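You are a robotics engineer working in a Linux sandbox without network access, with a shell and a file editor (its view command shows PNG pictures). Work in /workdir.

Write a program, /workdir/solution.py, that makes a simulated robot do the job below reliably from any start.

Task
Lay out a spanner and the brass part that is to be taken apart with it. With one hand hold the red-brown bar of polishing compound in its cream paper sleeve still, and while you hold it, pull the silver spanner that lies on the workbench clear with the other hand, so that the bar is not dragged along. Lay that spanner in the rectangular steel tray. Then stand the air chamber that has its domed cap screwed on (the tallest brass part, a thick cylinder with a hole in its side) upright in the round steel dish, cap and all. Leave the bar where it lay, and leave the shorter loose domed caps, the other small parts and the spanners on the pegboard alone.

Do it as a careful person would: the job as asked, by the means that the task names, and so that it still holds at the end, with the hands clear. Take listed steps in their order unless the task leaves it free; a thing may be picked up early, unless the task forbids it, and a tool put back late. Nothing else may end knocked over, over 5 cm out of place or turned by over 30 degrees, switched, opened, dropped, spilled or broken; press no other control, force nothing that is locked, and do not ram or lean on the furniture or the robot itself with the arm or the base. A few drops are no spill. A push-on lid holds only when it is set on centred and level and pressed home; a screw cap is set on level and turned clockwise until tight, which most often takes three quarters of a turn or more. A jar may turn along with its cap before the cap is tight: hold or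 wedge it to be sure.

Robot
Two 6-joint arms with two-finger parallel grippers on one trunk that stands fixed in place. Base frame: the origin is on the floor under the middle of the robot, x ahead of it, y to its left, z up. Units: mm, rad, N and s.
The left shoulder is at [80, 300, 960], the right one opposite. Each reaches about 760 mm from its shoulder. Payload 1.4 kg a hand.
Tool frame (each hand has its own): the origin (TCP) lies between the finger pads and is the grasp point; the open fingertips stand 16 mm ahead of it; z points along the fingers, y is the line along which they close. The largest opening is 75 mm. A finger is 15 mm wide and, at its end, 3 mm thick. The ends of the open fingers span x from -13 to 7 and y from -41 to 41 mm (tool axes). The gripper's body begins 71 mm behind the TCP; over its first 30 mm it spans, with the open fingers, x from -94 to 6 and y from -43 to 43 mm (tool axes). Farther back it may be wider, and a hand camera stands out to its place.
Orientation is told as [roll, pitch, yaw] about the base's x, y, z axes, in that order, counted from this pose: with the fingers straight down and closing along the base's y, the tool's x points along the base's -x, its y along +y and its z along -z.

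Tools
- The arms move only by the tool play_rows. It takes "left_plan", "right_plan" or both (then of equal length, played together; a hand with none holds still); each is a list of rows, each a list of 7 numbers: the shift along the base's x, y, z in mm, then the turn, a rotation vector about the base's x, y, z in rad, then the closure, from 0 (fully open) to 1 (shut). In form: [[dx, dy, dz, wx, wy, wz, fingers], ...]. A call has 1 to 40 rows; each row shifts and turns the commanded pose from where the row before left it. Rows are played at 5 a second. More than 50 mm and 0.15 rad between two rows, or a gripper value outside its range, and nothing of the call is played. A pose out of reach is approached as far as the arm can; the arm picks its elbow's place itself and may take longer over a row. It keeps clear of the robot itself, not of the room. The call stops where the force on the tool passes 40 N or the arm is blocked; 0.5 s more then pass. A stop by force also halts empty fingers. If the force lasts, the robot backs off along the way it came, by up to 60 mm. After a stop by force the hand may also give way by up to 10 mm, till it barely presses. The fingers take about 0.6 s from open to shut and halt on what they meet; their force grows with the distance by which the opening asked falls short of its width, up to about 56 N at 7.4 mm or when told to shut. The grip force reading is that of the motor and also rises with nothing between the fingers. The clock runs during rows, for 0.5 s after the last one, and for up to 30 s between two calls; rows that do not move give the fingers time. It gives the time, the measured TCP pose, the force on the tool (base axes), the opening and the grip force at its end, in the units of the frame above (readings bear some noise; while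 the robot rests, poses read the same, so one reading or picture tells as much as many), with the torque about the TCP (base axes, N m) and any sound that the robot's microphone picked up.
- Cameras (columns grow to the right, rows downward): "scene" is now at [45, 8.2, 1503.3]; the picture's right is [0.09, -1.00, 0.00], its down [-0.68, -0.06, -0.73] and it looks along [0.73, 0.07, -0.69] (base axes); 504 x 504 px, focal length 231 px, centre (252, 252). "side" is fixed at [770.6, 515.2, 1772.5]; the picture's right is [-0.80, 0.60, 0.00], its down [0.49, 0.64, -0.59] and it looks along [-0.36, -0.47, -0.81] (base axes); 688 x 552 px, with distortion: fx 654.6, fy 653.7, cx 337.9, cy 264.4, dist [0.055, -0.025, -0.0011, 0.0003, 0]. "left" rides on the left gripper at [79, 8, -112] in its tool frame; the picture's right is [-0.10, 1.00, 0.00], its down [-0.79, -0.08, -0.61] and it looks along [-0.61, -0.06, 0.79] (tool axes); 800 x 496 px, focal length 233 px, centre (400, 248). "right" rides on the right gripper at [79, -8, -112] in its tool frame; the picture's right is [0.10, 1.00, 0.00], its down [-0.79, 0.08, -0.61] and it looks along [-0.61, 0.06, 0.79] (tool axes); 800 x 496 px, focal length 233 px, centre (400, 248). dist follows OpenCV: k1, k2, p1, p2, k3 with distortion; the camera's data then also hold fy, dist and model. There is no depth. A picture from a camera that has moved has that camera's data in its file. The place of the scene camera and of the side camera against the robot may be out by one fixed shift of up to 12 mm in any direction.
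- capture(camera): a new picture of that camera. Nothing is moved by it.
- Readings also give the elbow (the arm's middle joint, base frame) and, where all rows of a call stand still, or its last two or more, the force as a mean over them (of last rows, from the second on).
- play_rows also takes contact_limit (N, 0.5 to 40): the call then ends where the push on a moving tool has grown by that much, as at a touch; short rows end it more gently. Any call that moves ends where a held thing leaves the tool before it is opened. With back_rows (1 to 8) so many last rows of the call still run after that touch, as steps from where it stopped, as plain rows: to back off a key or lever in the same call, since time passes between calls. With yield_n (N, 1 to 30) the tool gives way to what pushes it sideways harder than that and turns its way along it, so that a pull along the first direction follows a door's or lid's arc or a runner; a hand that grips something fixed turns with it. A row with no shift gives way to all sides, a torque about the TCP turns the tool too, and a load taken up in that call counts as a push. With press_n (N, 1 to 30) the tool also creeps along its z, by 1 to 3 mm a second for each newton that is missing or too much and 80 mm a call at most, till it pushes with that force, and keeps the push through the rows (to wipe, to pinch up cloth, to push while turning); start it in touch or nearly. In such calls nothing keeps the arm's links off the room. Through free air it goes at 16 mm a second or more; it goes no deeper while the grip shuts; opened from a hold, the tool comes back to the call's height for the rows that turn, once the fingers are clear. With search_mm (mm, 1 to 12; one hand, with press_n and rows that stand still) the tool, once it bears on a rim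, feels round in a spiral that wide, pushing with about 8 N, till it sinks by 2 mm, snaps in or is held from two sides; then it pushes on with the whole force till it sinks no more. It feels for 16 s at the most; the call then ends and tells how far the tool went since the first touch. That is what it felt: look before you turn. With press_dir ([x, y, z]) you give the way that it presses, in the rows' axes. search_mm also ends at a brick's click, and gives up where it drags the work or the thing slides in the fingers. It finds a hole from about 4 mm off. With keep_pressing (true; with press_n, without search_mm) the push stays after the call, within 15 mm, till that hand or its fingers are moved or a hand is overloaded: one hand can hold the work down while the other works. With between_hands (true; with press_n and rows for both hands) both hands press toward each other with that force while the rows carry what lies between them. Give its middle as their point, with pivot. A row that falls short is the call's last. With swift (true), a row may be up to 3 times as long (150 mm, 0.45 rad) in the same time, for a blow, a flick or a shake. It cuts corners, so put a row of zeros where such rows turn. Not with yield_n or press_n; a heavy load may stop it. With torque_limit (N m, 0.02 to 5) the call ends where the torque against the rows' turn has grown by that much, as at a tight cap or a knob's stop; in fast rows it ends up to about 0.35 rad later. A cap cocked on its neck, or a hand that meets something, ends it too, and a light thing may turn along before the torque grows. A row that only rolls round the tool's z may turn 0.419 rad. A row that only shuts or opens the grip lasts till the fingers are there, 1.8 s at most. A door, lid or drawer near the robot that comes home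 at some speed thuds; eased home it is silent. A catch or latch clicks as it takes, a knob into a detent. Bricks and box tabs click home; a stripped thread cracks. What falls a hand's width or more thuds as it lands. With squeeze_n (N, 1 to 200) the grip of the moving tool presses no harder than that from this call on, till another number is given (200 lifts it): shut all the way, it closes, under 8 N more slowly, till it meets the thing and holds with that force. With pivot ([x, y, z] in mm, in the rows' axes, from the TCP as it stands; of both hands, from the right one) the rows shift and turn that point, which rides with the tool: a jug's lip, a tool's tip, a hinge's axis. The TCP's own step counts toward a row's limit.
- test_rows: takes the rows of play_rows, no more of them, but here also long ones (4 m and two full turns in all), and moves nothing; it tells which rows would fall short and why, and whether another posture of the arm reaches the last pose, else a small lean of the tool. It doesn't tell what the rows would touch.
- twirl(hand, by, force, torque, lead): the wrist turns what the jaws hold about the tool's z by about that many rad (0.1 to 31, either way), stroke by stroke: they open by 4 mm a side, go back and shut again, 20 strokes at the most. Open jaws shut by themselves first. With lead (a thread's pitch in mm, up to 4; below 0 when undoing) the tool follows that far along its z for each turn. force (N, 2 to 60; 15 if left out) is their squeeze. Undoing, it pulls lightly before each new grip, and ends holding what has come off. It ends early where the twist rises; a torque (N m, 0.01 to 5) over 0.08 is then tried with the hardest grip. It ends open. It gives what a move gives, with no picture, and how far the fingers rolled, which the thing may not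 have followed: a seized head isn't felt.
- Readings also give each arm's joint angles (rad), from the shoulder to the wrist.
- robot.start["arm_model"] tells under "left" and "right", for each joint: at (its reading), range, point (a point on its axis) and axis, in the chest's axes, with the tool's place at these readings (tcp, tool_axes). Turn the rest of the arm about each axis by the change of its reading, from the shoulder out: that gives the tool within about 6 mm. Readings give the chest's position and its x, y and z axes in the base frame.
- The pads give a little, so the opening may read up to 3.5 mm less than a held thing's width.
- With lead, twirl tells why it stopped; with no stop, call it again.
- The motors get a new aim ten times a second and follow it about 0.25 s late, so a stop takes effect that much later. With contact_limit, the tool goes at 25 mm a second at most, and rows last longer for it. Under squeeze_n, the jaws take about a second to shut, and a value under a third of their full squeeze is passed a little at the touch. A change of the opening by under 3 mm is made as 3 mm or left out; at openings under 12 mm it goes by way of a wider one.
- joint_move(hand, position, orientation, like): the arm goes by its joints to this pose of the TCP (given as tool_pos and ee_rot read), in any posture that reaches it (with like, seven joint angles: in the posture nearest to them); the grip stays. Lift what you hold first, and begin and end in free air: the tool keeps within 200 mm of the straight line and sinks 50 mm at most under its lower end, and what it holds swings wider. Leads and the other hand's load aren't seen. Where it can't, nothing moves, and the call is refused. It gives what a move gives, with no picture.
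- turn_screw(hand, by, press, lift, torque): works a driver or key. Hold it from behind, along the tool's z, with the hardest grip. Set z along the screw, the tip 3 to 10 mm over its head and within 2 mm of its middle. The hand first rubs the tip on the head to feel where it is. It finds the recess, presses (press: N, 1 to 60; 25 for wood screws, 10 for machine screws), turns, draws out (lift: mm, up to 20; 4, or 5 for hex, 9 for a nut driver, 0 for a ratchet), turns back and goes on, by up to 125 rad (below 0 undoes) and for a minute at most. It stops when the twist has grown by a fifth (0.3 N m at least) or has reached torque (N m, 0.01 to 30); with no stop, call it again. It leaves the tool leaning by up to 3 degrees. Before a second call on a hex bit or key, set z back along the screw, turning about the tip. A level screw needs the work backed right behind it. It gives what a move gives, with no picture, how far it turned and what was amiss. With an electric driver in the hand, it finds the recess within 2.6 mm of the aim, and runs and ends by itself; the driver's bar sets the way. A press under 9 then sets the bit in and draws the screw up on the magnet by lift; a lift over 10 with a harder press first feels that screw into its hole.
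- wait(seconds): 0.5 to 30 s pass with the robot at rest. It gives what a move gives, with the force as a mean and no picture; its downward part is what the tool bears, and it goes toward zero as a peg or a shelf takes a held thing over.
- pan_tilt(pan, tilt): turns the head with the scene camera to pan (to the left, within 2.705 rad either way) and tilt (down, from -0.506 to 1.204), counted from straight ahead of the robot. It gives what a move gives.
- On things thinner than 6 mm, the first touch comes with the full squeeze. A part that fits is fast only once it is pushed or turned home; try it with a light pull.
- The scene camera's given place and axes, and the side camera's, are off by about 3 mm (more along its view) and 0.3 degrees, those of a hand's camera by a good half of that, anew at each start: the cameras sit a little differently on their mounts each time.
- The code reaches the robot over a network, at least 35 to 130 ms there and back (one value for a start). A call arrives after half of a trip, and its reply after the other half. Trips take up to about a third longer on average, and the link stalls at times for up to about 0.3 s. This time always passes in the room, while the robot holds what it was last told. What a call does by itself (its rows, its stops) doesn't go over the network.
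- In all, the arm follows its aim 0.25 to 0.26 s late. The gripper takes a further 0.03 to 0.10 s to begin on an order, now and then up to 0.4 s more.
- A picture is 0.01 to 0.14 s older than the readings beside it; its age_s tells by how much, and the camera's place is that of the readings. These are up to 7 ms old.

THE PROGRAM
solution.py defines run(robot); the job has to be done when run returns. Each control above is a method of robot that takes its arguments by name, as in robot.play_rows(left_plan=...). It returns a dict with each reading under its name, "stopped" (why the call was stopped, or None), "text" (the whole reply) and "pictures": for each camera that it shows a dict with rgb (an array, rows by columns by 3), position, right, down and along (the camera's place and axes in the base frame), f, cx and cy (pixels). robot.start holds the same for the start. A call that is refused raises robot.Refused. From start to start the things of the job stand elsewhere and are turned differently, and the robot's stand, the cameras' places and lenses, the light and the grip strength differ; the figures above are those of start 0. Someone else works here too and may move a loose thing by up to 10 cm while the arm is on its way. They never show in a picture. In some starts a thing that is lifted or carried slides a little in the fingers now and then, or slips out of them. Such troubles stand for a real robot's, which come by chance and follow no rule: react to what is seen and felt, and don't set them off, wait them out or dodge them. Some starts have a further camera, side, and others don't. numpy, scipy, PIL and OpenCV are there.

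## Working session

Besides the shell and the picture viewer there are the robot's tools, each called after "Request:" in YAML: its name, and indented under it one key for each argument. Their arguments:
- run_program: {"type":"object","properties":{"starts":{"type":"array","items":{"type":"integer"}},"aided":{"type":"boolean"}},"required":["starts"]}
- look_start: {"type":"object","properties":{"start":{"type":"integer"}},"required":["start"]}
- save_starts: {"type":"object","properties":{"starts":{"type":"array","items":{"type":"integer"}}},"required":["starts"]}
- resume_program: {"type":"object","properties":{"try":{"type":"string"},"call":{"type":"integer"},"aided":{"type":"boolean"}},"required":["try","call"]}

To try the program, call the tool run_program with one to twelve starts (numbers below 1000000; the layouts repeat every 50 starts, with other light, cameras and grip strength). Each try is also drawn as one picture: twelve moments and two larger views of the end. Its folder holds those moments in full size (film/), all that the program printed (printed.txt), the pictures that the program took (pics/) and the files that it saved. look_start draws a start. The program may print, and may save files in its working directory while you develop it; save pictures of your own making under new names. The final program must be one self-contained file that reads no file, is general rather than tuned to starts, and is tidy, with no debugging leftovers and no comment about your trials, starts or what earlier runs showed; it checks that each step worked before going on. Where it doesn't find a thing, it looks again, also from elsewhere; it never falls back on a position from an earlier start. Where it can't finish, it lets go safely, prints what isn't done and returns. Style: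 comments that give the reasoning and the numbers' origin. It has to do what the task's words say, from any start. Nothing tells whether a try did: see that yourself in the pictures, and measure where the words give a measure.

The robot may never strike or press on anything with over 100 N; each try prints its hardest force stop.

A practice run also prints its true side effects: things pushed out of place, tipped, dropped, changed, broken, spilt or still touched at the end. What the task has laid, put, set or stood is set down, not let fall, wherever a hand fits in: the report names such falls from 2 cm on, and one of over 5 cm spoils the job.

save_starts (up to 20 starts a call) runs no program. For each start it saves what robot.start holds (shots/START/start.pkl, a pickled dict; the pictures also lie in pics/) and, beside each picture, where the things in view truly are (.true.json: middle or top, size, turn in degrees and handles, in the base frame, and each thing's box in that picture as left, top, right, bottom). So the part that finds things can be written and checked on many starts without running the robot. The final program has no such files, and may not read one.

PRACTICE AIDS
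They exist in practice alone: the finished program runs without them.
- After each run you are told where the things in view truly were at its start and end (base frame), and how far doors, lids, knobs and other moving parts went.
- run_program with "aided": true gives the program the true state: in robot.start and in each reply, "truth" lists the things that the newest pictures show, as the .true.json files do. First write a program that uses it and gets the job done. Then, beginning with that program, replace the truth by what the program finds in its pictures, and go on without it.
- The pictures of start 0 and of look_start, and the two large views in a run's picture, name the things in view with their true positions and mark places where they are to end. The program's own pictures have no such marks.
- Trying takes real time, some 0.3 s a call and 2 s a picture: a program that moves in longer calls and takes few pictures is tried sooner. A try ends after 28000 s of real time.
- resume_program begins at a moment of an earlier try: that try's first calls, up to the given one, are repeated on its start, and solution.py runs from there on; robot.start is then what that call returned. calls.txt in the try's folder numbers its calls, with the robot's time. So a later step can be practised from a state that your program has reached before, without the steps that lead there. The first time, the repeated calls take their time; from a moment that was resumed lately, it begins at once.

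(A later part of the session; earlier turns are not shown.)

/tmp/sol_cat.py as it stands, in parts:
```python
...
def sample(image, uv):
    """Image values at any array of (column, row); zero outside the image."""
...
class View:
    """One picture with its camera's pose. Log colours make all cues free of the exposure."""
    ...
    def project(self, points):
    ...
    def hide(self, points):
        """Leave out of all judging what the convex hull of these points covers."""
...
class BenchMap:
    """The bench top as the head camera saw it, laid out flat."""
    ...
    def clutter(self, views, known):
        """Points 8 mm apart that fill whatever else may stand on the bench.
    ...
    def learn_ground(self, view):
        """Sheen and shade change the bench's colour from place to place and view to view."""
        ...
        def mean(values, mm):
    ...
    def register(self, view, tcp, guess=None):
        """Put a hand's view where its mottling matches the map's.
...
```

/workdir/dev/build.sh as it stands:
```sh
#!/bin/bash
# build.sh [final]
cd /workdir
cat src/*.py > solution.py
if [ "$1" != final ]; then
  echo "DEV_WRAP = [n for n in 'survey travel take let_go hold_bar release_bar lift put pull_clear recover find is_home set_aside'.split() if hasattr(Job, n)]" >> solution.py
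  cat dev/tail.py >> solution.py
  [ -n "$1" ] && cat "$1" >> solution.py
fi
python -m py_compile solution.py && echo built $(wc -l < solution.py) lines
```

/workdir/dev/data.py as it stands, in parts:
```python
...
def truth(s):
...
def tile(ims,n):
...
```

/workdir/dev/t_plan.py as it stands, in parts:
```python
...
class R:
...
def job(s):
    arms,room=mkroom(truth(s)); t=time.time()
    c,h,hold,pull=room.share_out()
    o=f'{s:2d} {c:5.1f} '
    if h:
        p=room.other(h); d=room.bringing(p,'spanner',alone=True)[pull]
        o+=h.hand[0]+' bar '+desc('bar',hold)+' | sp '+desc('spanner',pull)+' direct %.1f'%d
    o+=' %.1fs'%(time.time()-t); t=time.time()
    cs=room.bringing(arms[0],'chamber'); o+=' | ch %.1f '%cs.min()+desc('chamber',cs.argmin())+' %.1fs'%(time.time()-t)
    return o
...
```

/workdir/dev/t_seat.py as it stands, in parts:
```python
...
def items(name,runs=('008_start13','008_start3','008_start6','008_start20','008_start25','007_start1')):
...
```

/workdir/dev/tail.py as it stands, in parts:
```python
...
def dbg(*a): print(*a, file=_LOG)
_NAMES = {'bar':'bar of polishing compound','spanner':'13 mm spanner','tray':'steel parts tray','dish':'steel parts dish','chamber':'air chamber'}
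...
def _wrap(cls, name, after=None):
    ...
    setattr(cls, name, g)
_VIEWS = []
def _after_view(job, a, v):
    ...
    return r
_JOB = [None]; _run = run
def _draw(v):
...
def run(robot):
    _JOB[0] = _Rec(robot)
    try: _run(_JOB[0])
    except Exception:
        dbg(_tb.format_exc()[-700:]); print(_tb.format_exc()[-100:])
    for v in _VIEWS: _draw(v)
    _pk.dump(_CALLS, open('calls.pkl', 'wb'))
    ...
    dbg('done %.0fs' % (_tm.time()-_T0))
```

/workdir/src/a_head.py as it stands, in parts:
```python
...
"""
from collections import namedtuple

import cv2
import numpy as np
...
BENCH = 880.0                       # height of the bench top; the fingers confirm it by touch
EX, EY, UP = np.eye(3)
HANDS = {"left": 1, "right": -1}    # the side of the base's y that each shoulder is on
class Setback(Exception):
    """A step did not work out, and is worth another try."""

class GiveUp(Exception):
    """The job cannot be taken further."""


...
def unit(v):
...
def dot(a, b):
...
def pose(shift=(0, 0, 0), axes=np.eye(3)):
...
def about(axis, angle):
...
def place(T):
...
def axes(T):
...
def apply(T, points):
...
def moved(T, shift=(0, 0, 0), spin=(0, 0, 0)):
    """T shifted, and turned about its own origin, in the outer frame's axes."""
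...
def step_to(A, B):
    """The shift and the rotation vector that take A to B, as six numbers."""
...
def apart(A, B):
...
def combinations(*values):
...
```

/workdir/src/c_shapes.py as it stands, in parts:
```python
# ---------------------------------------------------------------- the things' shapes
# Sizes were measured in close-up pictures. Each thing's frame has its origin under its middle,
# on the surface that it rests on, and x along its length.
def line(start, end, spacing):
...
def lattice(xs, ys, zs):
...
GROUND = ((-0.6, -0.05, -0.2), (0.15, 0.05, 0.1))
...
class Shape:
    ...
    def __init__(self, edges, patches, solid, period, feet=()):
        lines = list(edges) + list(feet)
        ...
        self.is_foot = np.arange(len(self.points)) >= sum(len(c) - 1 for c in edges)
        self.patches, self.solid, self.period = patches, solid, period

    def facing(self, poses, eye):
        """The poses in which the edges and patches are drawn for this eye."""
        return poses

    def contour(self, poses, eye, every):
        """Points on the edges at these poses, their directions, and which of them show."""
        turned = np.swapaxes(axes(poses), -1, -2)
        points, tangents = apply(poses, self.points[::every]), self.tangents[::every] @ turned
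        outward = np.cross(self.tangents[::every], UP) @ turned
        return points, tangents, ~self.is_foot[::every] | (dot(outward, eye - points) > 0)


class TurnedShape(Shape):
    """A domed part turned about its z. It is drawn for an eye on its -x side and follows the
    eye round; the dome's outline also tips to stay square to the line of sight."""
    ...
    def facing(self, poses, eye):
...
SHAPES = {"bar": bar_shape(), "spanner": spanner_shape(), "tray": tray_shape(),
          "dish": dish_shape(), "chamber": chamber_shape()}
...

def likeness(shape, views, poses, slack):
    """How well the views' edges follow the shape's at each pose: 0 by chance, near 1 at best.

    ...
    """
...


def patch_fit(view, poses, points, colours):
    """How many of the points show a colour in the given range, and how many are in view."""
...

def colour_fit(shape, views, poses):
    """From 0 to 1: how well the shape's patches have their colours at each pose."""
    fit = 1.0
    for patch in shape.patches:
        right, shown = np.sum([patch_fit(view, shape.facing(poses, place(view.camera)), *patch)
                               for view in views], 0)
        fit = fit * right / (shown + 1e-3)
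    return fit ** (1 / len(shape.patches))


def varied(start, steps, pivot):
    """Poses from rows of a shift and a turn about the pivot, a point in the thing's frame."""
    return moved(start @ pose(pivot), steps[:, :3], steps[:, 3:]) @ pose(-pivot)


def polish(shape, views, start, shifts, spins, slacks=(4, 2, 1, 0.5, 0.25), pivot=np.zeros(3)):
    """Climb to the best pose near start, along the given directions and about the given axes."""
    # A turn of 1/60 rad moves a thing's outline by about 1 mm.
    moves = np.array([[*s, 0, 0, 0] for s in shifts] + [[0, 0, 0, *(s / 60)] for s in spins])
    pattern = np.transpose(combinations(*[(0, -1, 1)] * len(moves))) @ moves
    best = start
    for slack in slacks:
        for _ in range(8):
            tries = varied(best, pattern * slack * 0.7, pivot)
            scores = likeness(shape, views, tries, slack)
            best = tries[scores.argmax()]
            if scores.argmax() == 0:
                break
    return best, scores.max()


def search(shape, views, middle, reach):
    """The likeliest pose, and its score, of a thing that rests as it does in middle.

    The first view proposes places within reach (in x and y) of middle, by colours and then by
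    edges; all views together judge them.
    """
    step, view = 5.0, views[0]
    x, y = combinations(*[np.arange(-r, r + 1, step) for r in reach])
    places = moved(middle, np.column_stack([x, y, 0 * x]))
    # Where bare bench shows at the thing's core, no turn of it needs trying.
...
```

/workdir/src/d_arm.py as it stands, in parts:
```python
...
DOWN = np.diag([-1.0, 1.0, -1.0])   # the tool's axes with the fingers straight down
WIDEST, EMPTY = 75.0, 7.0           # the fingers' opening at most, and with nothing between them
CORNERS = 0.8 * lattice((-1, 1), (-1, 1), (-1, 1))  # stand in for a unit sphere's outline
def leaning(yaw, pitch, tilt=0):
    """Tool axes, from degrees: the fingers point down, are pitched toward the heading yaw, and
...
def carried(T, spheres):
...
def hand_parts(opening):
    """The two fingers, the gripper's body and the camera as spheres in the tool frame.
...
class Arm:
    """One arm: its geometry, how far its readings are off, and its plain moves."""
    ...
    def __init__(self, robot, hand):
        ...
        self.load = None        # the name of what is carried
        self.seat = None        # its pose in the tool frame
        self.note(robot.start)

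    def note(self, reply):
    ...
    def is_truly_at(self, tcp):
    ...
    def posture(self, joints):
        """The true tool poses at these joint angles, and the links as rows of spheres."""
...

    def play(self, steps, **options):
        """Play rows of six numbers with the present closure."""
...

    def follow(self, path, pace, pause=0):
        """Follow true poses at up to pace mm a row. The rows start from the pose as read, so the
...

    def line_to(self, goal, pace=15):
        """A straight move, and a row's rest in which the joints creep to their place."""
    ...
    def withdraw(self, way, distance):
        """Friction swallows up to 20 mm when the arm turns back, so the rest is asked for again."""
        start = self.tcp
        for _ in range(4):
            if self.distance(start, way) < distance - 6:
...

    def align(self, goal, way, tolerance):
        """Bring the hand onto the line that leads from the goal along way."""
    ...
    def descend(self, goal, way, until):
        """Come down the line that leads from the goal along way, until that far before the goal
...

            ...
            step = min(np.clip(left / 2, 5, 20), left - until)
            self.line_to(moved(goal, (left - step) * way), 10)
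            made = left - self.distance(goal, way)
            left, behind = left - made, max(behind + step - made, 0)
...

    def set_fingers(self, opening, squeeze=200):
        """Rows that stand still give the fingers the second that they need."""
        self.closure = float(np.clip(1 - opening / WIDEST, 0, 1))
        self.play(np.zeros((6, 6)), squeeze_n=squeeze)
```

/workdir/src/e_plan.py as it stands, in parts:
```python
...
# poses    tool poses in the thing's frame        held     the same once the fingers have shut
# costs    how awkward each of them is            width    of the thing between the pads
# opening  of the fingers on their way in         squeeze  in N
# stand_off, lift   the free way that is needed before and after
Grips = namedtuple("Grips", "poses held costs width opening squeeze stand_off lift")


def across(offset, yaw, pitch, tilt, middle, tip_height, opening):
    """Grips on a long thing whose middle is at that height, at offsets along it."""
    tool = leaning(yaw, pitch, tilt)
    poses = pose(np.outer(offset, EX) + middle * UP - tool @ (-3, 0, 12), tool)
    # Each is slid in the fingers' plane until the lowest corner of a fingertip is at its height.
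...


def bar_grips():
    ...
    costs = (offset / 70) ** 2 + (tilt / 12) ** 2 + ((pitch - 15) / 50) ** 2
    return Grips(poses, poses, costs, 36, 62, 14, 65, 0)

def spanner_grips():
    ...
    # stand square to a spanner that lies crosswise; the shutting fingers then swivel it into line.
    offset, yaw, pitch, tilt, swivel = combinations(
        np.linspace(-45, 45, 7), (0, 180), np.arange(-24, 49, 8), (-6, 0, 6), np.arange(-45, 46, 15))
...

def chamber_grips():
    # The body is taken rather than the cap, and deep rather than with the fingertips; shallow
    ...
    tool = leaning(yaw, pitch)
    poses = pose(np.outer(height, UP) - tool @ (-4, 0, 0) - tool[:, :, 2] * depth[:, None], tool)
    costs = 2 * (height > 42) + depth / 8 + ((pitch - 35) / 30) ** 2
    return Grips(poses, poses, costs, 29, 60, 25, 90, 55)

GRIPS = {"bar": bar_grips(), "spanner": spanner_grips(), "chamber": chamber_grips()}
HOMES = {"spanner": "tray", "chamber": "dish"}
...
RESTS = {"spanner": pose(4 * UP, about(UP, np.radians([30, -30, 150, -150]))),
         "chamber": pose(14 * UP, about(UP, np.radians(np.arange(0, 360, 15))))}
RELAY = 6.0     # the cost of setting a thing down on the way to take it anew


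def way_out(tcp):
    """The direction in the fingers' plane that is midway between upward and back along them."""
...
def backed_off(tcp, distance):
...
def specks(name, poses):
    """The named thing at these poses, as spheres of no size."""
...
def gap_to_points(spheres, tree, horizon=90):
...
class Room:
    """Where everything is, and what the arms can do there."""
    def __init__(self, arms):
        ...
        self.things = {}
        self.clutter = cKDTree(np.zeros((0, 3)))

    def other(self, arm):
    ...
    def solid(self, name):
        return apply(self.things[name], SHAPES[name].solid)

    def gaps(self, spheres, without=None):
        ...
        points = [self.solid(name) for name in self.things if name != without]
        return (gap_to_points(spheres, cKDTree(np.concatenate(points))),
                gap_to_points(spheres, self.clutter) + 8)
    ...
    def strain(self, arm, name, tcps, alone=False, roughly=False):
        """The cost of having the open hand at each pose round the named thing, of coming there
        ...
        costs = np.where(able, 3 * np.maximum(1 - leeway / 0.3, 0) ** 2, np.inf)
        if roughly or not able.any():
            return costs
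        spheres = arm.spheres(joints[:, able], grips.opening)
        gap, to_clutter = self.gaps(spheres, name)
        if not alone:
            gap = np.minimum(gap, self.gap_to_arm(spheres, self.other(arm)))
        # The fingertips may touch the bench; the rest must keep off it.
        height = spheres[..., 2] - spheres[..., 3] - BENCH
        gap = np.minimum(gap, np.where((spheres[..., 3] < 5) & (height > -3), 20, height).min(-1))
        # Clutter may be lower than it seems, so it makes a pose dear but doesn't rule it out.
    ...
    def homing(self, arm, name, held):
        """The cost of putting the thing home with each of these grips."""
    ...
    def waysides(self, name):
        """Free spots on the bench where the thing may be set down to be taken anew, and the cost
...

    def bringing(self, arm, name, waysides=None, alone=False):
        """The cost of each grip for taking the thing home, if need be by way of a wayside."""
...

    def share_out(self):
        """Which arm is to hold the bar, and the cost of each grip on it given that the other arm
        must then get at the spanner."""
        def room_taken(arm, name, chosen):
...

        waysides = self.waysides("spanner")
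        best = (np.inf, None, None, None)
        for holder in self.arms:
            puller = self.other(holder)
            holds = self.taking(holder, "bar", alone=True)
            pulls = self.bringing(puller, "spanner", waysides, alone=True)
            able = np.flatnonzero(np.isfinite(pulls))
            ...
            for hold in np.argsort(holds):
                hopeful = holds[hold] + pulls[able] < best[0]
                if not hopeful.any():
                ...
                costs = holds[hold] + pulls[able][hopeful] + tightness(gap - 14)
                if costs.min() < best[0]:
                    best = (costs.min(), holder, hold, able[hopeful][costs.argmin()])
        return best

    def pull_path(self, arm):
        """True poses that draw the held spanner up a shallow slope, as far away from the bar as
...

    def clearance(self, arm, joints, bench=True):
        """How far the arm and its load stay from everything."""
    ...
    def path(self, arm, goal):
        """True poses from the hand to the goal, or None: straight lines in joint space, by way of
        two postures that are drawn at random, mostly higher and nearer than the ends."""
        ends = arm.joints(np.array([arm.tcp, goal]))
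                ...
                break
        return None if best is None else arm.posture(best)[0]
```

```bash
cd /workdir && export OMP_NUM_THREADS=1 OPENBLAS_NUM_THREADS=1 && cp -r src /tmp/src_v1 && python - <<'E'
def sub(f,a,b,cnt=1):
    s=open(f).read(); assert s.count(a)>=1,(f,a); open(f,'w').write(s.replace(a,b) if cnt==0 else s.replace(a,b,cnt))
def cut(f,a,b,new):
    s=open(f).read(); i=s.index(a); j=s.index(b,i) if b else len(s); open(f,'w').write(s[:i]+new+s[j:])

sub('src/a_head.py','''class GiveUp(Exception):''','''class NoRoom(Setback):
    """No grip or no way is free."""


class GiveUp(Exception):''')
sub('src/a_head.py','from collections import namedtuple\n','from collections import namedtuple\nfrom contextlib import suppress\n')

f='src/c_shapes.py'
sub(f,'''        self.patches, self.solid, self.period = patches, solid, period
''','''        self.patches, self.solid, self.period = patches, solid, period
        self.middle = (solid.min(0) + solid.max(0)) / 2
        self.lengthwise = EX if period else UP

    def underside(self, T):
        """How high the thing's lowest point is above the bench."""
        return apply(T, self.solid)[:, 2].min() - BENCH

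    def yaw_range(self, T):
        """A round thing that has fallen over is no longer the same all round."""
        return self.period or 2 * np.pi * (T[2, 2] < 0.9)

    def varied(self, T, steps):
        """Poses from rows of a shift and a turn about the thing's middle."""
        return moved(T @ pose(self.middle), steps[:, :3], steps[:, 3:]) @ pose(-self.middle)
''')
cut(f,'def colour_fit(',None,'''def colour_fit(shape, views, poses):
    """From 0 to 1: how well the shape's patches have their colours at each pose."""
    # A thing that is off the bench is in the tray or the dish, and has no bare bench beside it.
    on_bench = shape.underside(poses[0]) < 2
    patches = [patch for patch in shape.patches if on_bench or patch[1] is not GROUND]
    fit = 1.0
    for patch in patches:
        right, shown = np.sum([patch_fit(view, shape.facing(poses, place(view.camera)), *patch)
                               for view in views], 0)
        fit = fit * right / (shown + 1e-3)
    return fit ** (1 / len(patches))


def polish(shape, views, start):
    """Climb to the pose near start at which the edges fit best."""
    # A turn of 1/60 rad moves a thing's outline by about 1 mm.
    moves = [np.r_[EX, 0, 0, 0], np.r_[EY, 0, 0, 0]]
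    if shape.yaw_range(start):
        moves.append(np.r_[0, 0, 0, UP / 60])
        if shape.underside(start) > 2:
            # What lies off the bench may be at any height, and have one end up on a rim.
            crosswise = unit(np.cross(UP, axes(start) @ shape.lengthwise))
            moves += [np.r_[UP, 0, 0, 0], np.r_[0, 0, 0, crosswise / 60]]
    pattern = np.transpose(combinations(*[(0, -1, 1)] * len(moves))) @ moves
    best = start
    for slack in (4, 2, 1, 0.5, 0.25):
        for _ in range(8):
            tries = shape.varied(best, pattern * slack * 0.7)
            scores = likeness(shape, views, tries, slack)
            best = tries[scores.argmax()]
            if scores.argmax() == 0:
                break
    return Sighting(best, scores.max(), scores.max() * colour_fit(shape, views, best[None])[0])


def search(shape, views, about_there, reach):
    """Sightings of a thing that rests as in about_there, within reach of that in x and y.

    The first view proposes poses, by colours and then by edges; all views together judge them.
    """
    step, view = 5.0, views[0]
    x, y = combinations(*[np.arange(-r, r + 1, step) for r in reach])
    shifts = np.column_stack([x, y, np.zeros((len(x), 4))])
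    # Where bare bench shows at the thing's middle, no turn of it needs trying.
    core = shape.middle + lattice([-3, 3], [-3, 3], [0])
    bare, shown = patch_fit(view, shape.varied(about_there, shifts), core, GROUND)
    shifts = shifts[(bare < 0.9 * shown) | (np.hypot(x, y) < 2 * step)]
    # Turns of 0.13 rad move the ends of the longest things by no more than a step.
    yaws = np.arange(0, max(shape.yaw_range(about_there), 0.1), 0.13)
    poses = np.concatenate([shape.varied(about_there, shifts + np.r_[0, 0, 0, yaw * UP])
                            for yaw in yaws])
    tint = np.concatenate([colour_fit(shape, [view], part)
                           for part in np.array_split(poses, len(poses) // 5000 + 1)])
    shortlist = np.argsort(-tint)[:10000]
    poses = poses[shortlist]
    scores = likeness(shape, [view], poses, step) * tint[shortlist]
    middles = place(poses @ pose(shape.middle))
    # Either end may be the one in front: the ends differ only in small details.
    ends = np.outer([0, np.pi] if yaws[-1] > np.pi else [0], np.r_[0, 0, 0, UP])
    found = []
    for _ in range(5):
        best = scores.argmax()
        scores[np.linalg.norm(middles - middles[best], axis=1) < 15] = -1
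        found += [polish(shape, views, start) for start in shape.varied(poses[best], ends)]
    return found
''')
sub(f,'''def likeness(shape''','''# edges   how well the picture's edges fit the pose       score   the same times the colours' fit
Sighting = namedtuple("Sighting", "pose edges score")


def likeness(shape''')

f='src/d_arm.py'
sub(f,'''        self.seat = None        # its pose in the tool frame
''','''        self.first_seat = None  # its pose in the tool frame when it was gripped
        self.seat = None        # the same as last seen
''')
cut(f,'    def play(self','    def follow(','''    def play(self, steps, closures=None, **options):
        """Play rows of six numbers, with the present closure unless others are given."""
        closures = [self.closure] * len(steps) if closures is None else closures
        rows = np.column_stack([steps, closures]).tolist()
        for first in range(0, len(rows), 40):
            reply = self.robot.play_rows(**{self.hand + "_plan": rows[first:first + 40]}, **options)
            self.note(reply)
            if self.load and self.opening < EMPTY:
                raise Setback(f"the {self.load} has slipped out")
            if reply["stopped"]:
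                raise Setback(reply["stopped"])

''')
sub(f,'''        """Friction swallows up to 20 mm when the arm turns back, so the rest is asked for again."""
        start = self.tcp
        for _ in range(4):''','''        """Friction swallows up to 30 mm when the arm turns back, so the rest is asked for again."""
        start = self.tcp
        for _ in range(5):''')
sub(f,'''            self.line_to(moved(goal, (left - step) * way), 10)
''','''            # Steering a hand that is held up would only wind up its joints.
            start = self.tcp if under_way and behind > 3 else moved(goal, left * way)
            self.line_to(moved(start, -step * way), 10)
''')
cut(f,'    def set_fingers(',None,'''    def set_fingers(self, opening, squeeze=200):
        """The fingers go by 6 mm a row, so that they nudge a thing into line and don't knock it."""
        count = int(abs(opening - self.opening) / 6) + 1
        openings = np.r_[np.linspace(self.opening, opening, count + 1)[1:], [opening] * 3]
        closures = np.clip(1 - openings / WIDEST, 0, 1)
        self.closure = closures[-1]
        self.play(np.zeros((len(closures), 6)), closures, squeeze_n=squeeze)
''')

f='src/e_plan.py'
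sub(f,'''# costs    how awkward each of them is            width    of the thing between the pads
# opening  of the fingers on their way in         squeeze  in N
# stand_off, lift   the free way that is needed before and after
Grips = namedtuple("Grips", "poses held costs width opening squeeze stand_off lift")
''','''# costs    how awkward each of them is            pinch    where the pads bear, in the tool frame
# width    of the thing between the pads          opening  of the fingers on their way in
# squeeze  in N                                   stand_off, lift   the free way before and after
Grips = namedtuple("Grips", "poses held costs pinch width opening squeeze stand_off lift")
TIPS, PADS = np.array([-3, 0, 12.0]), np.array([-4, 0, 0.0])
''')
sub(f,"tool @ (-3, 0, 12), tool)","tool @ TIPS, tool)")
sub(f,"Grips(poses, poses, costs, 36, 62, 14, 65, 0)","Grips(poses, poses, costs, TIPS, 36, 62, 14, 65, 0)")
cut(f,"    offset, yaw, pitch, tilt, swivel = combinations(","def chamber_grips",'''    # They ride up on it ever more easily as that angle grows, hence its steep cost.
    offset, yaw, pitch, tilt, swivel = combinations(
        np.linspace(-45, 45, 7), (0, 180), np.arange(-24, 49, 8), (-6, 0, 6), np.arange(-32, 33, 8))
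    costs = (offset / 30) ** 2 + (tilt / 4) ** 2 + ((pitch - 10) / 40) ** 2 + (swivel / 10) ** 2
    return Grips(across(offset, yaw + swivel, pitch, tilt, 4, 0, 20),
                 across(offset, yaw, pitch, tilt, 4, 0, 20), costs, TIPS, 12.5, 48, 40, 55, 45)


''')
sub(f,"tool @ (-4, 0, 0) - tool","tool @ PADS - tool")
sub(f,"Grips(poses, poses, costs, 29, 60, 25, 90, 55)","Grips(poses, poses, costs, PADS, 28, 60, 25, 90, 55)")
sub(f,'''        self.clutter = cKDTree(np.zeros((0, 3)))
''','''        self.clutter = cKDTree(NOTHING)
        self.front_edge = None  # the x at which the bench begins
        self.tried = []         # tool poses that have been gone for; a second try takes another
''')
sub(f,'''def way_out(tcp):''','''def way_out(tcp):''')
sub(f,'''RELAY = 6.0     # the cost of setting a thing down on the way to take it anew
''','''RELAY = 6.0     # the cost of setting a thing down on the way to take it anew
NOTHING = np.zeros((0, 3))
''')
sub(f,'''        return apply(self.things[name], SHAPES[name].solid)
''','''        in_hand = [arm.tcp @ arm.seat for arm in self.arms if arm.load == name]
        return apply(in_hand[0] if in_hand else self.things[name], SHAPES[name].solid)
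''')
sub(f,"cKDTree(np.concatenate(points))","cKDTree(np.concatenate(points + [NOTHING]))")
sub(f,"(height > -3), 20","(height > -8), 20")
sub(f,'''        if roughly or not able.any():
            return costs
''','''        if roughly or not able.any():
            return costs
        for tried in self.tried:
            # 40 mm or 0.3 rad away, most of this cost is gone.
            costs += 1.5 * np.exp(-(((tcps - tried) / (0.4, 0.4, 0.4, 40)) ** 2).sum((-1, -2)))
''')
cut(f,"    def bringing(self","    def share_out",'''    def bringing(self, arm, name, alone=False):
        """The cost of each grip for taking the thing home, if need be by way of a wayside."""
        held = GRIPS[name].held
        taking = self.taking(arm, name, alone)
        able = np.flatnonzero(np.isfinite(taking))
        costs = np.full(len(held), np.inf)
        if len(able):
            costs[able] = taking[able] + self.homing(arm, name, held[able])
        if costs.min() > taking.min() + RELAY:
            spots, onward = self.waysides(name)
            for grip in able[np.argsort(taking[able])[:200]]:
                aside = self.strain(arm, name, spots @ held[grip], roughly=True) + onward
                costs[grip] = min(costs[grip], taking[grip] + aside.min(initial=np.inf))
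        return costs

''')
sub(f,'''        """Which arm is to hold the bar, and the cost of each grip on it given that the other arm
        must then get at the spanner."""''','''        """Which arm is to hold the bar, and how, so that the other can get at the spanner."""''')
sub(f,'''        waysides = self.waysides("spanner")
        best = (np.inf, None, None, None)
''','''        least, best = np.inf, None
''')
sub(f,'self.bringing(puller, "spanner", waysides, alone=True)','self.bringing(puller, "spanner", alone=True)')
sub(f,"pulls[able] < best[0]","pulls[able] < least")
sub(f,'''                if costs.min() < best[0]:
                    best = (costs.min(), holder, hold, able[hopeful][costs.argmin()])
        return best
''','''                if costs.min() < least:
                    least, best = costs.min(), (holder, hold)
        if best is None:
            raise NoRoom("the bar and the spanner can't be reached together")
        return best
''')
cut(f,"    def pull_path(self","    def clearance(",'''    def pull_goal(self, arm):
        """Where to draw the held spanner to, level over the bench: away from the bar, rather
        toward the tray, and as far as there is room for, 120 mm at most."""
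        heading, length = combinations(np.arange(16) * np.pi / 8, (0, 30, 60, 90, 120))
        pulls = about(UP, heading)[..., 0] * length[:, None]
        paths = moved(arm.tcp, np.linspace(0, 1, 13)[:, None, None] * pulls)
        joints = arm.joints(np.concatenate([paths, moved(paths[-1:], GRIPS["spanner"].lift * UP)]))
        # At the outset things or a joint's limit may be close; they only must not get closer.
        gaps, leeway = self.clearance(arm, joints, bench=False), arm.leeway(joints)
        free = ((gaps >= np.minimum(gaps[0] - 1, 20)).all(0)
                & (leeway >= np.minimum(leeway[0], 0.1)).all(0))
        ends = specks("spanner", paths[-1] @ arm.seat)
        free &= np.percentile(ends[..., 0], 15, axis=1) > self.front_edge
        from_bar = gap_to_points(ends, cKDTree(self.solid("bar")), np.inf)
        from_tray = np.linalg.norm(place(paths[-1]) - place(self.things["tray"]), axis=1)
        return paths[-1, np.argmax(np.where(free, from_bar + length / 2 - from_tray / 2, -np.inf))]

''')
sub(f,'''        """True poses from the hand to the goal, or None: straight lines in joint space, by way of
        two postures that are drawn at random, mostly higher and nearer than the ends."""''','''        """True poses from the hand to the goal: straight lines in joint space, by way of two
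        postures that are drawn at random, mostly higher and nearer than the ends."""''')
sub(f,'''        return None if best is None else arm.posture(best)[0]
''','''        if best is None:
            raise NoRoom(f"no way is free for the {arm.hand} hand")
        return arm.posture(best)[0]
''')
E
cat > src/f_job.py <<'E'


# ---------------------------------------------------------------- the job

# From the lookouts, each of these scores lies between a thing's own and that of look-alikes.
SURE = {"bar": 0.3, "spanner": 0.27, "tray": 0.3, "dish": 0.27, "chamber": 0.13}
FAINT = 0.22        # close up, a thing's edges fit by 0.35 or more, and those of others by chance
TRIES = 12


def lies_at(name, T, rest):
    """Whether a thing at T is down on what bears it at the pose rest, and stands as it should.
    Heights are known to about 5 mm, while a rim would keep it up by 18 at least."""
    rise = apply(T, SHAPES[name].solid) - apply(rest, SHAPES[name].solid)
    return (rise[:, 2].max() < 10 and dot(T[2, :3], rest[2, :3]) > np.cos(0.2)
            and np.hypot(*(place(T) - place(rest))[:2]) < 30)


class Job:
    def __init__(self, robot):
        self.robot = robot
        self.arms = [Arm(robot, hand) for hand in HANDS]
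        self.room = Room(self.arms)
        self.things = self.room.things
        self.bench = None
        self.holder = None          # the arm that is holding the bar
        self.pulled = False         # whether the spanner has been pulled clear
        self.touched = set()        # what the fingers have been at, and may have upset
        self.placed = set()         # what has been set down in its home, not let fall into it

    # ------------------------------------------------------------ seeing

    def capture(self, camera):
        return View(self.robot.capture(camera=camera)["pictures"][camera])

    def hide_arms(self, view, own=None):
        for arm in self.arms:
            parts = [carried(arm.tcp, part) for part in hand_parts(arm.opening)]
            parts = parts[:3] if arm is own else parts + arm.posture(arm.joints(arm.tcp))[1]
            for spheres in parts:
                view.hide((spheres[:, None, :3] + spheres[:, None, 3:] * CORNERS).reshape(-1, 3))

    def head_view(self):
        view = self.capture("scene")
        self.hide_arms(view)
        self.bench.learn_ground(view)
        return view

    def hand_view(self, arm):
        """A picture by the hand's camera, which also shows where the hand and its load are."""
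        view = self.capture(arm.hand)
        mount = np.linalg.inv(arm.read) @ view.camera
        view.camera = arm.tcp @ mount
        self.hide_arms(view, arm)
        if arm.load:
            self.measure_seat(arm, view)
            view.hide(self.room.solid(arm.load))
        # A right match correlates by 0.45 to 0.9. Without one, the last correction stands.
        for guess in (np.zeros(6), None) if arm.spin.any() else (None,):
            fix, match = self.bench.register(view, place(arm.tcp), guess)
            if match > 0.4:
                arm.is_truly_at(moved(arm.tcp, fix[:3], fix[3:]))
            view.camera = arm.tcp @ mount
            if match > 0.4:
                break
        self.bench.learn_ground(view)
        return view

    @staticmethod
    def measure_seat(arm, view):
        """Between the pads a thing can slide along its length and swing about the closing line.
        A few mm in the other directions allow for the play of the camera's mount."""
        shape, pinch = SHAPES[arm.load], GRIPS[arm.load].pinch
        along = axes(arm.first_seat) @ shape.lengthwise
        directions = np.array([along, EY, np.cross(along, EY)])
        last_along = axes(arm.seat) @ shape.lengthwise
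        last_swing = np.arctan2(np.cross(along, last_along)[1], dot(along, last_along))
        best = np.zeros(4)
        for slack, counts in ((1.5, (18, 1, 0, 28)), (0.8, (3, 1, 2, 3)), (0.3, (3, 1, 2, 3))):
            grid = np.transpose(combinations(*[np.arange(-n, n + 1) for n in counts]))
            tries = best + grid * slack * (1.3, 1.3, 1.3, 0.02)
            seats = (pose(pinch, about(EY, tries[:, 3])) @ pose(tries[:, :3] @ directions - pinch)
                     @ arm.first_seat)
            scores = likeness(shape, [view], arm.tcp @ seats, slack)
            # A swing toward the camera barely shows, so it is believed only on good evidence.
            doubt = (abs(tries[:, :3]) @ (0.002, 0, 0.01)
                     + np.minimum(abs(tries[:, 3] - last_swing) / 2, 0.1))
            choice = np.argmax(scores - doubt)
            best = tries[choice]
        if scores[choice] > FAINT:
            arm.seat = seats[choice]

    def look(self, arm, name):
        """Find the named thing anew from close by. It is a setback if it isn't where it was."""
        view, shape, before = self.hand_view(arm), SHAPES[name], self.things[name]
        ranges = {n: np.linalg.norm(place(T) - place(view.camera)) for n, T in self.things.items()}
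        for other in self.things:
            if ranges[other] < ranges[name] and other not in (arm.load, HOMES.get(name)):
                view.hide(self.room.solid(other))
        if sample(view.free, view.project(apply(before, shape.points))).mean() < 0.4:
            return
        # Close up, steel mirrors the dark gripper, so the edges alone decide. Someone may have
        # moved the thing by 100 mm.
        found = polish(shape, [view], before)
        rival = max(search(shape, [view], before, (120, 120)), key=lambda s: s.edges)
        if rival.edges > 1.2 * found.edges:
            found = rival
        if found.edges < FAINT:
            raise Setback(f"the {name} isn't where it was")
        self.things[name] = found.pose
        shift, spin = apart(before, found.pose)
        if shift > 20 or spin > 0.2:
            raise Setback(f"the {name} has moved")

    def haunts(self, name):
        """Where and how the named thing may be, as a pose and a reach around it."""
        middle, whole_bench = pose((530, 0, BENCH)), (220, 600)
        yield middle, whole_bench
        if name in self.touched and name in HOMES:
            home = pose(place(self.things[HOMES[name]] @ RESTS[name][0]))
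            yield home, (70, 70)
            if name == "chamber":
                yield middle @ TOPPLED, whole_bench
                yield home @ TOPPLED, (40, 40)
            else:
                yield moved(home, 10 * UP), (130, 130)

    def spot(self, name, views, thorough):
        """Whether the views show the named thing; its pose is then noted."""
        shape = SHAPES[name]
        found = [polish(shape, views, self.things[name])] if name in self.things else []
        # The pose that is already known has the benefit of the doubt.
        found = [s._replace(score=1.15 * s.score) for s in found]
        for first in range(len(views) if thorough else 1):
            for about_there, reach in self.haunts(name):
                found += search(shape, views[first:] + views[:first], about_there, reach)
            best = max(found, key=lambda s: s.score)
            if best.score > SURE[name] * (1.5 if first < len(views) - 1 and thorough else 1):
                self.things[name] = best.pose
                return True
        return False

    def find(self, wanted, views=()):
        """Find all things anew from the lookouts, and look from further in and further out while
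        one of the wanted is missing. An arm that holds something stays where it is."""
        views = list(views)
        missing = [name for name in SHAPES if name not in self.placed.difference(wanted)
                   and not any(arm.load == name for arm in self.arms)
                   and not (self.holder and name == "bar")]
        for distance in (300, 140, 480):
            lookers = [arm for arm in self.arms if arm is not self.holder]
            for arm in lookers:
                if not arm.load:
                    self.travel(arm, self.lookout(arm, distance))
            views = (views or [self.head_view()]) + [self.hand_view(arm) for arm in lookers]
            missing = [name for name in missing if not self.spot(name, views, name in wanted)]
            missing = [name for name in missing if name in wanted]
            if not missing:
                return views
        raise NoRoom(f"the {missing[0]} is nowhere to be seen")

    def survey(self):
        """Map the bench with the arms out of the way, and find all that is on it."""
        for arm in self.arms:
            # The hands may start as low as the bench top, just before its edge.
            arm.line_to(moved(arm.tcp, (1015 - place(arm.tcp)[2]) * UP), 40)
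            aside = pose((190, 570 * arm.side, 1040), leaning(65 * arm.side, 12))
            arm.follow(arm.posture(np.linspace(*arm.joints(np.array([arm.tcp, aside])), 300))[0], 40)
        self.robot.pan_tilt(pan=0, tilt=0.45)
        view = self.capture("scene")
        self.bench = BenchMap(view)
        views = self.find(SHAPES, [view])
        self.room.clutter = cKDTree(self.bench.clutter(views, map(self.room.solid, SHAPES)))
        self.room.front_edge = np.percentile(self.bench.cells[self.bench.bare][:, 0], 0.5)

    def is_home(self, name):
        return name in self.placed and lies_at(name, self.things[name], self.room.rests(name)[0])

    # ------------------------------------------------------------ moving

    @staticmethod
    def lookout(arm, distance=300):
        """High enough to be clear of everything; the camera then sees most of the bench."""
        return pose((430, distance * arm.side, 1100), leaning(0, 28))

    def travel(self, arm, goal):
        shift, spin = apart(arm.tcp, goal)
        if shift > 20 or spin > 0.1:
            arm.follow(self.room.path(arm, goal), 22 if arm.load else 32)

    # ------------------------------------------------------------ handling

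    def take(self, arm, name, grip):
        grips = GRIPS[name]

        def target():
            return self.things[name] @ grips.poses[grip]

        self.room.tried.append(target())
        arm.set_fingers(grips.opening)
        self.travel(arm, backed_off(target(), grips.stand_off))
        self.look(arm, name)
        way = way_out(target())
        arm.align(target(), way, 6)
        self.touched.add(name)
        if arm.descend(target(), way, 24) > 34:
            raise Setback(f"something is in the way to the {name}")
        self.look(arm, name)
        arm.align(target(), way, 3)
        # The flat spanner needs the fingertips right down on what it lies on.
        feel = name == "spanner" and SHAPES[name].underside(self.things[name]) < 8
        if arm.descend(target(), way, -12 if feel else 0) > 8:
            raise Setback(f"the fingers don't get down to the {name}")
        if (grips.poses[grip] != grips.held[grip]).any():
            # Another 7 N or so keep them there while they swivel it.
            arm.play(np.tile(np.r_[-6 * way, 0, 0, 0], (3, 1)))
        self.placed.discard(name)
        arm.set_fingers(0, grips.squeeze)
        if abs(arm.opening - grips.width) > 5.5:
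            raise Setback(f"the fingers missed the {name}")
        if name in HOMES:
            # The fingers centre the thing between them, but not in their own plane.
            miss = place(np.linalg.inv(target()) @ arm.tcp) * (1, 0, 1)
            arm.load = name
            arm.seat = arm.first_seat = moved(np.linalg.inv(grips.held[grip]), -miss)

    @staticmethod
    def let_go(arm, name):
        grips = GRIPS[name]
        arm.load = None
        arm.set_fingers(max(grips.opening, arm.opening))
        arm.withdraw(way_out(arm.tcp), grips.stand_off)

    def hold_bar(self):
        holder, grip = self.room.share_out()
        self.take(holder, "bar", grip)
        self.holder = holder

    def release_bar(self):
        if self.holder:
            holder, self.holder = self.holder, None
            self.let_go(holder, "bar")
            self.travel(holder, self.lookout(holder))

    def pull_clear(self, arm):
        """Draw the spanner away from the bar with the fingertips just off the bench."""
        self.holder.note(self.robot.wait(seconds=0.5))
        if self.holder.opening < EMPTY:
            self.let_go(arm, "spanner")
            raise NoRoom("the bar is no longer held")
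        arm.withdraw(UP, 12)
        arm.line_to(self.room.pull_goal(arm), 12)

    def lift(self, arm):
        """Raise the load to the height at which it is carried, just over the rims."""
        arm.withdraw(UP, GRIPS[arm.load].lift - SHAPES[arm.load].underside(arm.tcp @ arm.seat))

    def fetch(self, name):
        """Take the thing up with the arm that suits best, which is returned."""
        bar_needed = name == "spanner" and not self.pulled
        if bar_needed and not self.holder:
            self.hold_bar()
        # Even once the spanner is clear, the bar is kept hold of unless that hand does far better.
        costs = {arm: self.room.bringing(arm, name, arm is self.holder) + 3 * (arm is self.holder)
                 for arm in self.arms if not (bar_needed and arm is self.holder)}
        arm = min(costs, key=lambda a: costs[a].min())
        if np.isinf(costs[arm].min()):
            raise NoRoom(f"there is no grip that would bring the {name} to the {HOMES[name]}")
        if arm is self.holder:
            self.release_bar()
        self.take(arm, name, costs[arm].argmin())
        if bar_needed:
            self.pull_clear(arm)
        self.lift(arm)
        return arm

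    def put(self, arm):
        """Set the load down in its home or, if this grip can't, where it can be taken anew."""
        name = arm.load
        grips, home, rests = GRIPS[name], HOMES[name], RESTS[name]
        self.pulled = True
        self.hand_view(arm)
        grip = np.linalg.inv(arm.seat)
        costs = self.room.strain(arm, name, self.things[home] @ rests @ grip)
        if np.isinf(costs.min()):
            home, (rests, onward) = None, self.room.waysides(name)
            costs = (self.room.strain(arm, name, rests @ grip) + onward
                     + np.linalg.norm(place(rests) - place(arm.tcp), axis=1) / 100)
        if np.isinf(costs.min(initial=np.inf)):
            raise NoRoom(f"there is no room to set the {name} down")

        def rest():
            return self.things.get(home, pose()) @ rests[costs.argmin()]

        def target():
            return rest() @ np.linalg.inv(arm.seat)

        self.room.tried.append(target())
        self.travel(arm, moved(target(), (grips.lift + 5) * UP))
        for tolerance, until in ((4, grips.lift - 15), (1.5, -15)):
            if home:
                self.look(arm, home)
            else:
                self.hand_view(arm)
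            arm.align(target(), UP, tolerance)
            left = arm.descend(target(), UP, until)
        self.hand_view(arm)
        if left < until + 2 or not lies_at(name, arm.tcp @ arm.seat, rest()):
            raise Setback(f"the {name} has not come to rest")
        # Taking the push off first keeps the opening fingers from dragging the tray.
        arm.play([np.r_[8 * UP, 0, 0, 0]])
        self.things[name] = moved(rest(), (place(arm.tcp @ arm.seat) - place(rest())) * (1, 1, 0))
        if home:
            self.placed.add(name)
        self.let_go(arm, name)
        self.look(arm, name)
        self.travel(arm, self.lookout(arm))

    # ------------------------------------------------------------ the course of the job

    def recover(self, name, setback):
        """Get the hands clear of the bench, and take stock anew."""
        for arm in self.arms:
            if arm.load and arm.opening > EMPTY:
                self.lift(arm)
            elif arm is not self.holder:
                arm.load = None
                if place(arm.tcp)[2] < BENCH + 110:
                    self.let_go(arm, name)
        if isinstance(setback, NoRoom):
            self.release_bar()
        self.find([name, HOMES[name]] + ["bar"] * (not self.pulled))

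    def bring_home(self, name):
        setback = None
        for _ in range(TRIES):
            try:
                if setback:
                    self.recover(name, setback)
                    setback = None
                if not self.is_home(name):
                    self.put(next((a for a in self.arms if a.load), None) or self.fetch(name))
                if self.is_home(name):
                    self.release_bar()
                    return
            except Setback as trouble:
                print(f"Trying again: {trouble}.")
                setback = trouble
        raise GiveUp(setback or f"the {name} doesn't stay as it is put")

    def leave(self):
        """Let go of whatever is still held, once something bears it, and get the hands clear."""
        for arm in self.arms:
            with suppress(Setback):
                if arm.load:
                    arm.descend(moved(arm.tcp, -300 * UP), UP, 0)
            with suppress(Setback):
                if arm.load or place(arm.tcp)[2] < BENCH + 110:
                    self.let_go(arm, arm.load or "bar")
            with suppress(Setback):
                self.travel(arm, self.lookout(arm))


def run(robot):
    job = Job(robot)
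    try:
        job.survey()
        job.bring_home("spanner")
        with suppress(Setback):
            job.find([])
        job.bring_home("chamber")
        print("Done: the spanner lies in the tray and the chamber stands in the dish.")
    except (Setback, GiveUp, robot.Refused) as reason:
        job.leave()
        undone = [f"the {name} is not in the {home}"
                  for name, home in HOMES.items() if not job.is_home(name)]
        print(f"Not done, as {reason}: {' and '.join(undone)}.")
E
python - <<'E'
def sub(f,a,b):
    s=open(f).read(); assert a in s,(f,a); open(f,'w').write(s.replace(a,b,1))
sub('/workdir/src/e_plan.py','RELAY = 6.0','TOPPLED = pose((-43, 0, 14.5), about(EY, np.pi / 2))   # the chamber on its side\nRELAY = 6.0')
f='/workdir/dev/tail.py'
s=open(f).read()
i=s.index('_VIEWS = []'); j=s.index('_JOB = [None]')
s=s[:i]+'''_VIEWS = []; _M = [0]
def _true(name):
    t = _JOB[0].truth.get(_NAMES.get(name))
    return 'true %s y%.0f t%.0f' % (np.array(t['centre']), t['yaw'], t['tilt']) if t else ''
def _show(name, T):
    a = T[:3, 0] if SHAPES[name].period else T[:3, 2]
    return '%s %s y%.0f t%.0f' % (name, place(T), np.degrees(np.arctan2(a[1], a[0])), np.degrees(np.arccos(np.clip(T[2, 2], -1, 1))))
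def _after_reg(b, a, r): _M[0] = r[1]
_wrap(BenchMap, 'register', _after_reg)
def _after_view(job, a, v):
    arm = a[0]; v.n = len(_CALLS)-1; v.held = (arm.load, arm.tcp @ arm.seat) if arm.load else None; v.tcp = arm.tcp; _VIEWS.append(v); v.found = []
    s = ''
    if arm.load:
        d = step_to(arm.first_seat, arm.seat)
        s = ' load %s sc %.2f slip %s %.0f %s' % (_show(*v.held), _SS[0], d[:3], np.degrees(d[4]), _true(arm.load))
    dbg('  view #%d %s m%.2f %s %s' % (v.n, arm.hand[0], _M[0], arm.shift, np.degrees(arm.spin)) + s)
_wrap(Job, 'hand_view', _after_view)
_SS = [0]; _ms = Job.measure_seat
def _ms2(arm, view):
    _ms(arm, view); _SS[0] = likeness(SHAPES[arm.load], [view], (arm.tcp @ arm.seat)[None], .3)[0]
Job.measure_seat = staticmethod(_ms2)
_look = Job.look
def _look2(job, arm, name):
    try: _look(job, arm, name)
    finally:
        v = _VIEWS[-1]; T = job.things[name]; v.found.append((SHAPES[name], T)); S = SHAPES[name]
        dbg('  look %s edge %.2f col %.2f free %.2f' % (_show(name, T), likeness(S, [v], T[None], .25)[0], colour_fit(S, [v], T[None])[0], sample(v.free, v.project(apply(T, S.points))).mean()), _true(name))
Job.look = _look2
_spot = Job.spot
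def _spot2(job, name, views, thorough):
    r = _spot(job, name, views, thorough); S = SHAPES[name]
    if name in job.things:
        T = job.things[name]; e = likeness(S, views, T[None], .25)[0]
        dbg('  %s %s edge %.2f score %.2f' % ('found' if r else 'MISSING', _show(name, T), e, e*colour_fit(S, views, T[None])[0]), _true(name))
        for v in views:
            if hasattr(v, 'found') and r: v.found.append((S, T))
    else: dbg('  MISSING', name)
    return r
Job.spot = _spot2
_wrap(Arm, 'descend', lambda j, a, r: dbg('  descended to %+.1f (until %d), off line %.1f' % (r, a[2], apart(j.tcp, moved(a[0], r*a[1]))[0])))
_take = Job.take
def _take2(job, arm, name, i):
    G = GRIPS[name].poses[i]; e = Rotation.from_matrix(axes(G)@DOWN).as_euler('ZXY', degrees=True)
    dbg('  grip u%.0f z%.0f yaw%.0f tilt%.0f pitch%.0f' % ((G@[-3, 0, 12, 1])[0], G[2, 3], e[0], e[1], -e[2]))
    _take(job, arm, name, i); dbg('  gripped %.1f' % arm.opening)
Job.take = _take2
for _n in DEV_WRAP: _wrap(Job, _n)
_print = print
def print(*a): _print(*a); dbg('!!', *a)
'''+s[j:]
s=s.replace("print(_tb.format_exc()[-100:])","_print(_tb.format_exc()[-200:])")
open(f,'w').write(s)
f='/workdir/dev/build.sh'
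s=open(f).read().replace("survey travel take let_go hold_bar release_bar lift put pull_clear recover find is_home set_aside","survey travel take hold_bar release_bar put pull_clear recover find leave"); open(f,'w').write(s)
f='/workdir/dev/t_plan.py'
s=open(f).read()
s=s.replace("c,h,hold,pull=room.share_out()\n    o=f'{s:2d} {c:5.1f} '","h,hold=room.share_out()\n    o=f'{s:2d} '").replace("p=room.other(h); d=room.bringing(p,'spanner',alone=True)[pull]","p=room.other(h); h.read=room.things['bar']@GRIPS['bar'].poses[hold]; h.opening=36; cs=room.bringing(p,'spanner'); pull=cs.argmin(); d=cs.min(); h.note(R.start)")
open(f,'w').write(s)
E
dev/build.sh && time python dev/t_plan.py
```

```text
built 1561 lines
 0 l bar u  0 z28 yaw  -0 t-12 p 30 | sp u -0 z17 yaw-164 t  6 p 48 direct 8.1 0.8s | ch 0.0 u  2 z27 yaw  75 t  0 p 40 0.2s
 1 l bar u  0 z22 yaw 180 t  0 p 20 | sp u  0 z17 yaw  -0 t  0 p 24 direct 0.1 2.7s | ch 0.0 u  4 z28 yaw  45 t  0 p 30 0.2s
 2 l bar u  0 z33 yaw  -0 t 24 p 30 | sp u  0 z17 yaw  -0 t  0 p 24 direct 0.1 5.9s | ch 0.0 u  4 z28 yaw  45 t  0 p 30 0.3s
 3 l bar u 24 z27 yaw 180 t-12 p -0 | sp u  0 z17 yaw 180 t  0 p 16 direct 0.1 1.6s | ch 0.0 u -3 z28 yaw 120 t  0 p 30 0.1s
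 4 l bar u  0 z22 yaw  -0 t  0 p 20 | sp u  0 z17 yaw 180 t  0 p 24 direct 0.1 2.0s | ch 0.0 u  4 z28 yaw  30 t  0 p 30 0.2s
 5 l bar u 24 z22 yaw  -0 t  0 p 40 | sp u-15 z17 yaw  -0 t  0 p 32 direct 1.5 2.2s | ch 0.1 u -5 z27 yaw 135 t  0 p 40 0.3s
 6 l bar u  0 z22 yaw 180 t  0 p 30 | sp u  0 z17 yaw 180 t  0 p 32 direct 0.3 0.9s | ch 0.6 u -3 z27 yaw 120 t  0 p 40 0.2s
 7 l bar u-24 z22 yaw  -0 t  0 p 40 | sp u  0 z17 yaw 180 t  0 p 24 direct 0.1 1.0s | ch 0.0 u  6 z27 yaw  30 t  0 p 40 0.1s
 8 l bar u  0 z27 yaw 180 t 12 p 50 | sp u  0 z17 yaw 180 t  0 p 24 direct 0.2 5.5s | ch 0.0 u  1 z28 yaw  75 t  0 p 30 0.1s
 9 l bar u-24 z34 yaw   0 t-24 p 20 | sp u  0 z17 yaw 180 t  0 p 16 direct 0.3 1.7s | ch 0.0 u  6 z27 yaw  30 t  0 p 40 0.1s
10 l bar u  0 z26 yaw  -0 t -6 p 20 | sp u 30 z17 yaw 172 t -6 p 48 direct 8.9 0.6s | ch 0.0 u  3 z28 yaw  60 t  0 p 30 0.3s
11 l bar u 48 z25 yaw 180 t -6 p 40 | sp u  0 z17 yaw 180 t  0 p 40 direct 0.9 3.1s | ch 0.0 u  4 z28 yaw  45 t  0 p 30 0.1s
12 r bar u  0 z25 yaw  -0 t -6 p 40 | sp u  0 z17 yaw  -0 t  0 p 32 direct 6.8 2.1s | ch 0.0 u  2 z27 yaw  75 t  0 p 40 0.1s
13 l bar u  0 z22 yaw  -0 t  0 p 30 | sp u  0 z17 yaw  -0 t  0 p 40 direct 0.8 0.5s | ch 0.7 u -2 z27 yaw 105 t  0 p 50 0.1s
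14 l bar u  0 z22 yaw  -0 t  0 p 20 | sp u  0 z17 yaw 180 t  0 p 16 direct 0.0 1.2s | ch 0.0 u  4 z28 yaw  45 t  0 p 30 0.1s
15 l bar u  0 z22 yaw  -0 t  0 p 20 | sp u  0 z17 yaw  -0 t  0 p 24 direct 0.1 2.6s | ch 0.0 u  4 z28 yaw  45 t  0 p 30 0.4s
16 l bar u 48 z33 yaw  -0 t-24 p 40 | sp u  0 z17 yaw 180 t  0 p 40 direct 0.8 2.8s | ch 0.0 u  3 z27 yaw  60 t -0 p 40 0.3s
17 r bar u  0 z22 yaw 180 t  0 p 40 | sp u  0 z17 yaw 180 t  0 p 24 direct 6.5 4.3s | ch 0.0 u  4 z28 yaw  45 t  0 p 30 0.2s
18 l bar u-24 z22 yaw 180 t  0 p 20 | sp u  0 z17 yaw 180 t  0 p 24 direct 0.1 3.4s | ch 0.0 u  4 z28 yaw  45 t  0 p 30 0.2s
19 l bar u  0 z22 yaw 180 t  0 p 20 | sp u  0 z17 yaw 180 t  0 p 32 direct 0.4 0.4s | ch 0.0 u  4 z28 yaw  45 t  0 p 30 0.3s
20 l bar u  0 z28 yaw  -0 t-12 p 20 | sp u  0 z17 yaw  -0 t  0 p 24 direct 0.1 0.5s | ch 0.0 u  5 z27 yaw  45 t  0 p 40 0.2s
21 l bar u  0 z22 yaw 180 t  0 p 10 | sp u  0 z17 yaw 180 t  0 p 24 direct 0.1 2.5s | ch 0.0 u  4 z28 yaw  30 t  0 p 30 0.2s
22 l bar u  0 z22 yaw  -0 t  0 p 30 | sp u 15 z17 yaw-172 t  0 p 40 direct 2.4 0.7s | ch 0.5 u  2 z27 yaw  75 t  0 p 40 0.2s
23 l bar u  0 z29 yaw  -0 t-12 p-10 | sp u-30 z17 yaw-164 t  0 p 40 direct 5.1 1.3s | ch 0.0 u  2 z27 yaw  75 t  0 p 40 0.1s
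24 l bar u  0 z22 yaw 180 t  0 p 20 | sp u  0 z17 yaw 180 t  0 p 24 direct 0.2 1.9s | ch 0.0 u  4 z28 yaw  45 t  0 p 30 0.1s
25 l bar u  0 z22 yaw 180 t  0 p 20 | sp u  0 z17 yaw   8 t  0 p 40 direct 1.4 1.5s | ch 0.0 u  4 z28 yaw  45 t  0 p 30 0.5s
26 l bar u-24 z26 yaw   0 t  6 p 20 | sp u 15 z17 yaw 180 t  0 p 40 direct 1.8 2.7s | ch 0.1 u  5 z28 yaw  15 t  0 p 30 0.3s
27 l bar u  0 z22 yaw  -0 t  0 p 20 | sp u  0 z17 yaw-172 t  0 p 40 direct 1.4 0.3s | ch 0.0 u  5 z27 yaw  45 t  0 p 40 0.1s
28 l bar u  0 z26 yaw 180 t  6 p 20 | sp u  0 z17 yaw  -0 t  0 p 24 direct 0.1 1.5s | ch 0.0 u  5 z27 yaw  45 t  0 p 40 0.2s
29 l bar u  0 z22 yaw  -0 t  0 p 30 | sp u  0 z17 yaw  -0 t  0 p 40 direct 0.8 0.7s | ch 0.0 u  5 z27 yaw  45 t  0 p 40 0.3s
real	0m34.361s
user	0m30.307s
sys	0m2.973s
```

```bash
cd /workdir && python - <<'E'
def sub(f,a,b):
    s=open(f).read(); assert a in s,(f,a); open(f,'w').write(s.replace(a,b,1))
sub('src/f_job.py','''        ranges = {n: np.linalg.norm(place(T) - place(view.camera)) for n, T in self.things.items()}
        for other in self.things:
            if ranges[other] < ranges[name] and other not in (arm.load, HOMES.get(name)):
                view.hide(self.room.solid(other))
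''','''        # Nearer things cover it, unless it is in them.
        for other, T in self.things.items():
            nearer = apart(T, view.camera)[0] < apart(before, view.camera)[0]
            if nearer and apart(T, before)[0] > 70 and other != arm.load:
                view.hide(self.room.solid(other))
''')
E
dev/build.sh; cat > dev/lg.sh <<'E'
#!/bin/bash
# lg.sh RUNDIR : condensed log
grep -v '^   #' /workdir/runs/$1*/log.txt | cut -c1-${2:-190}
E
chmod +x dev/lg.sh
```

```text
built 1562 lines
```

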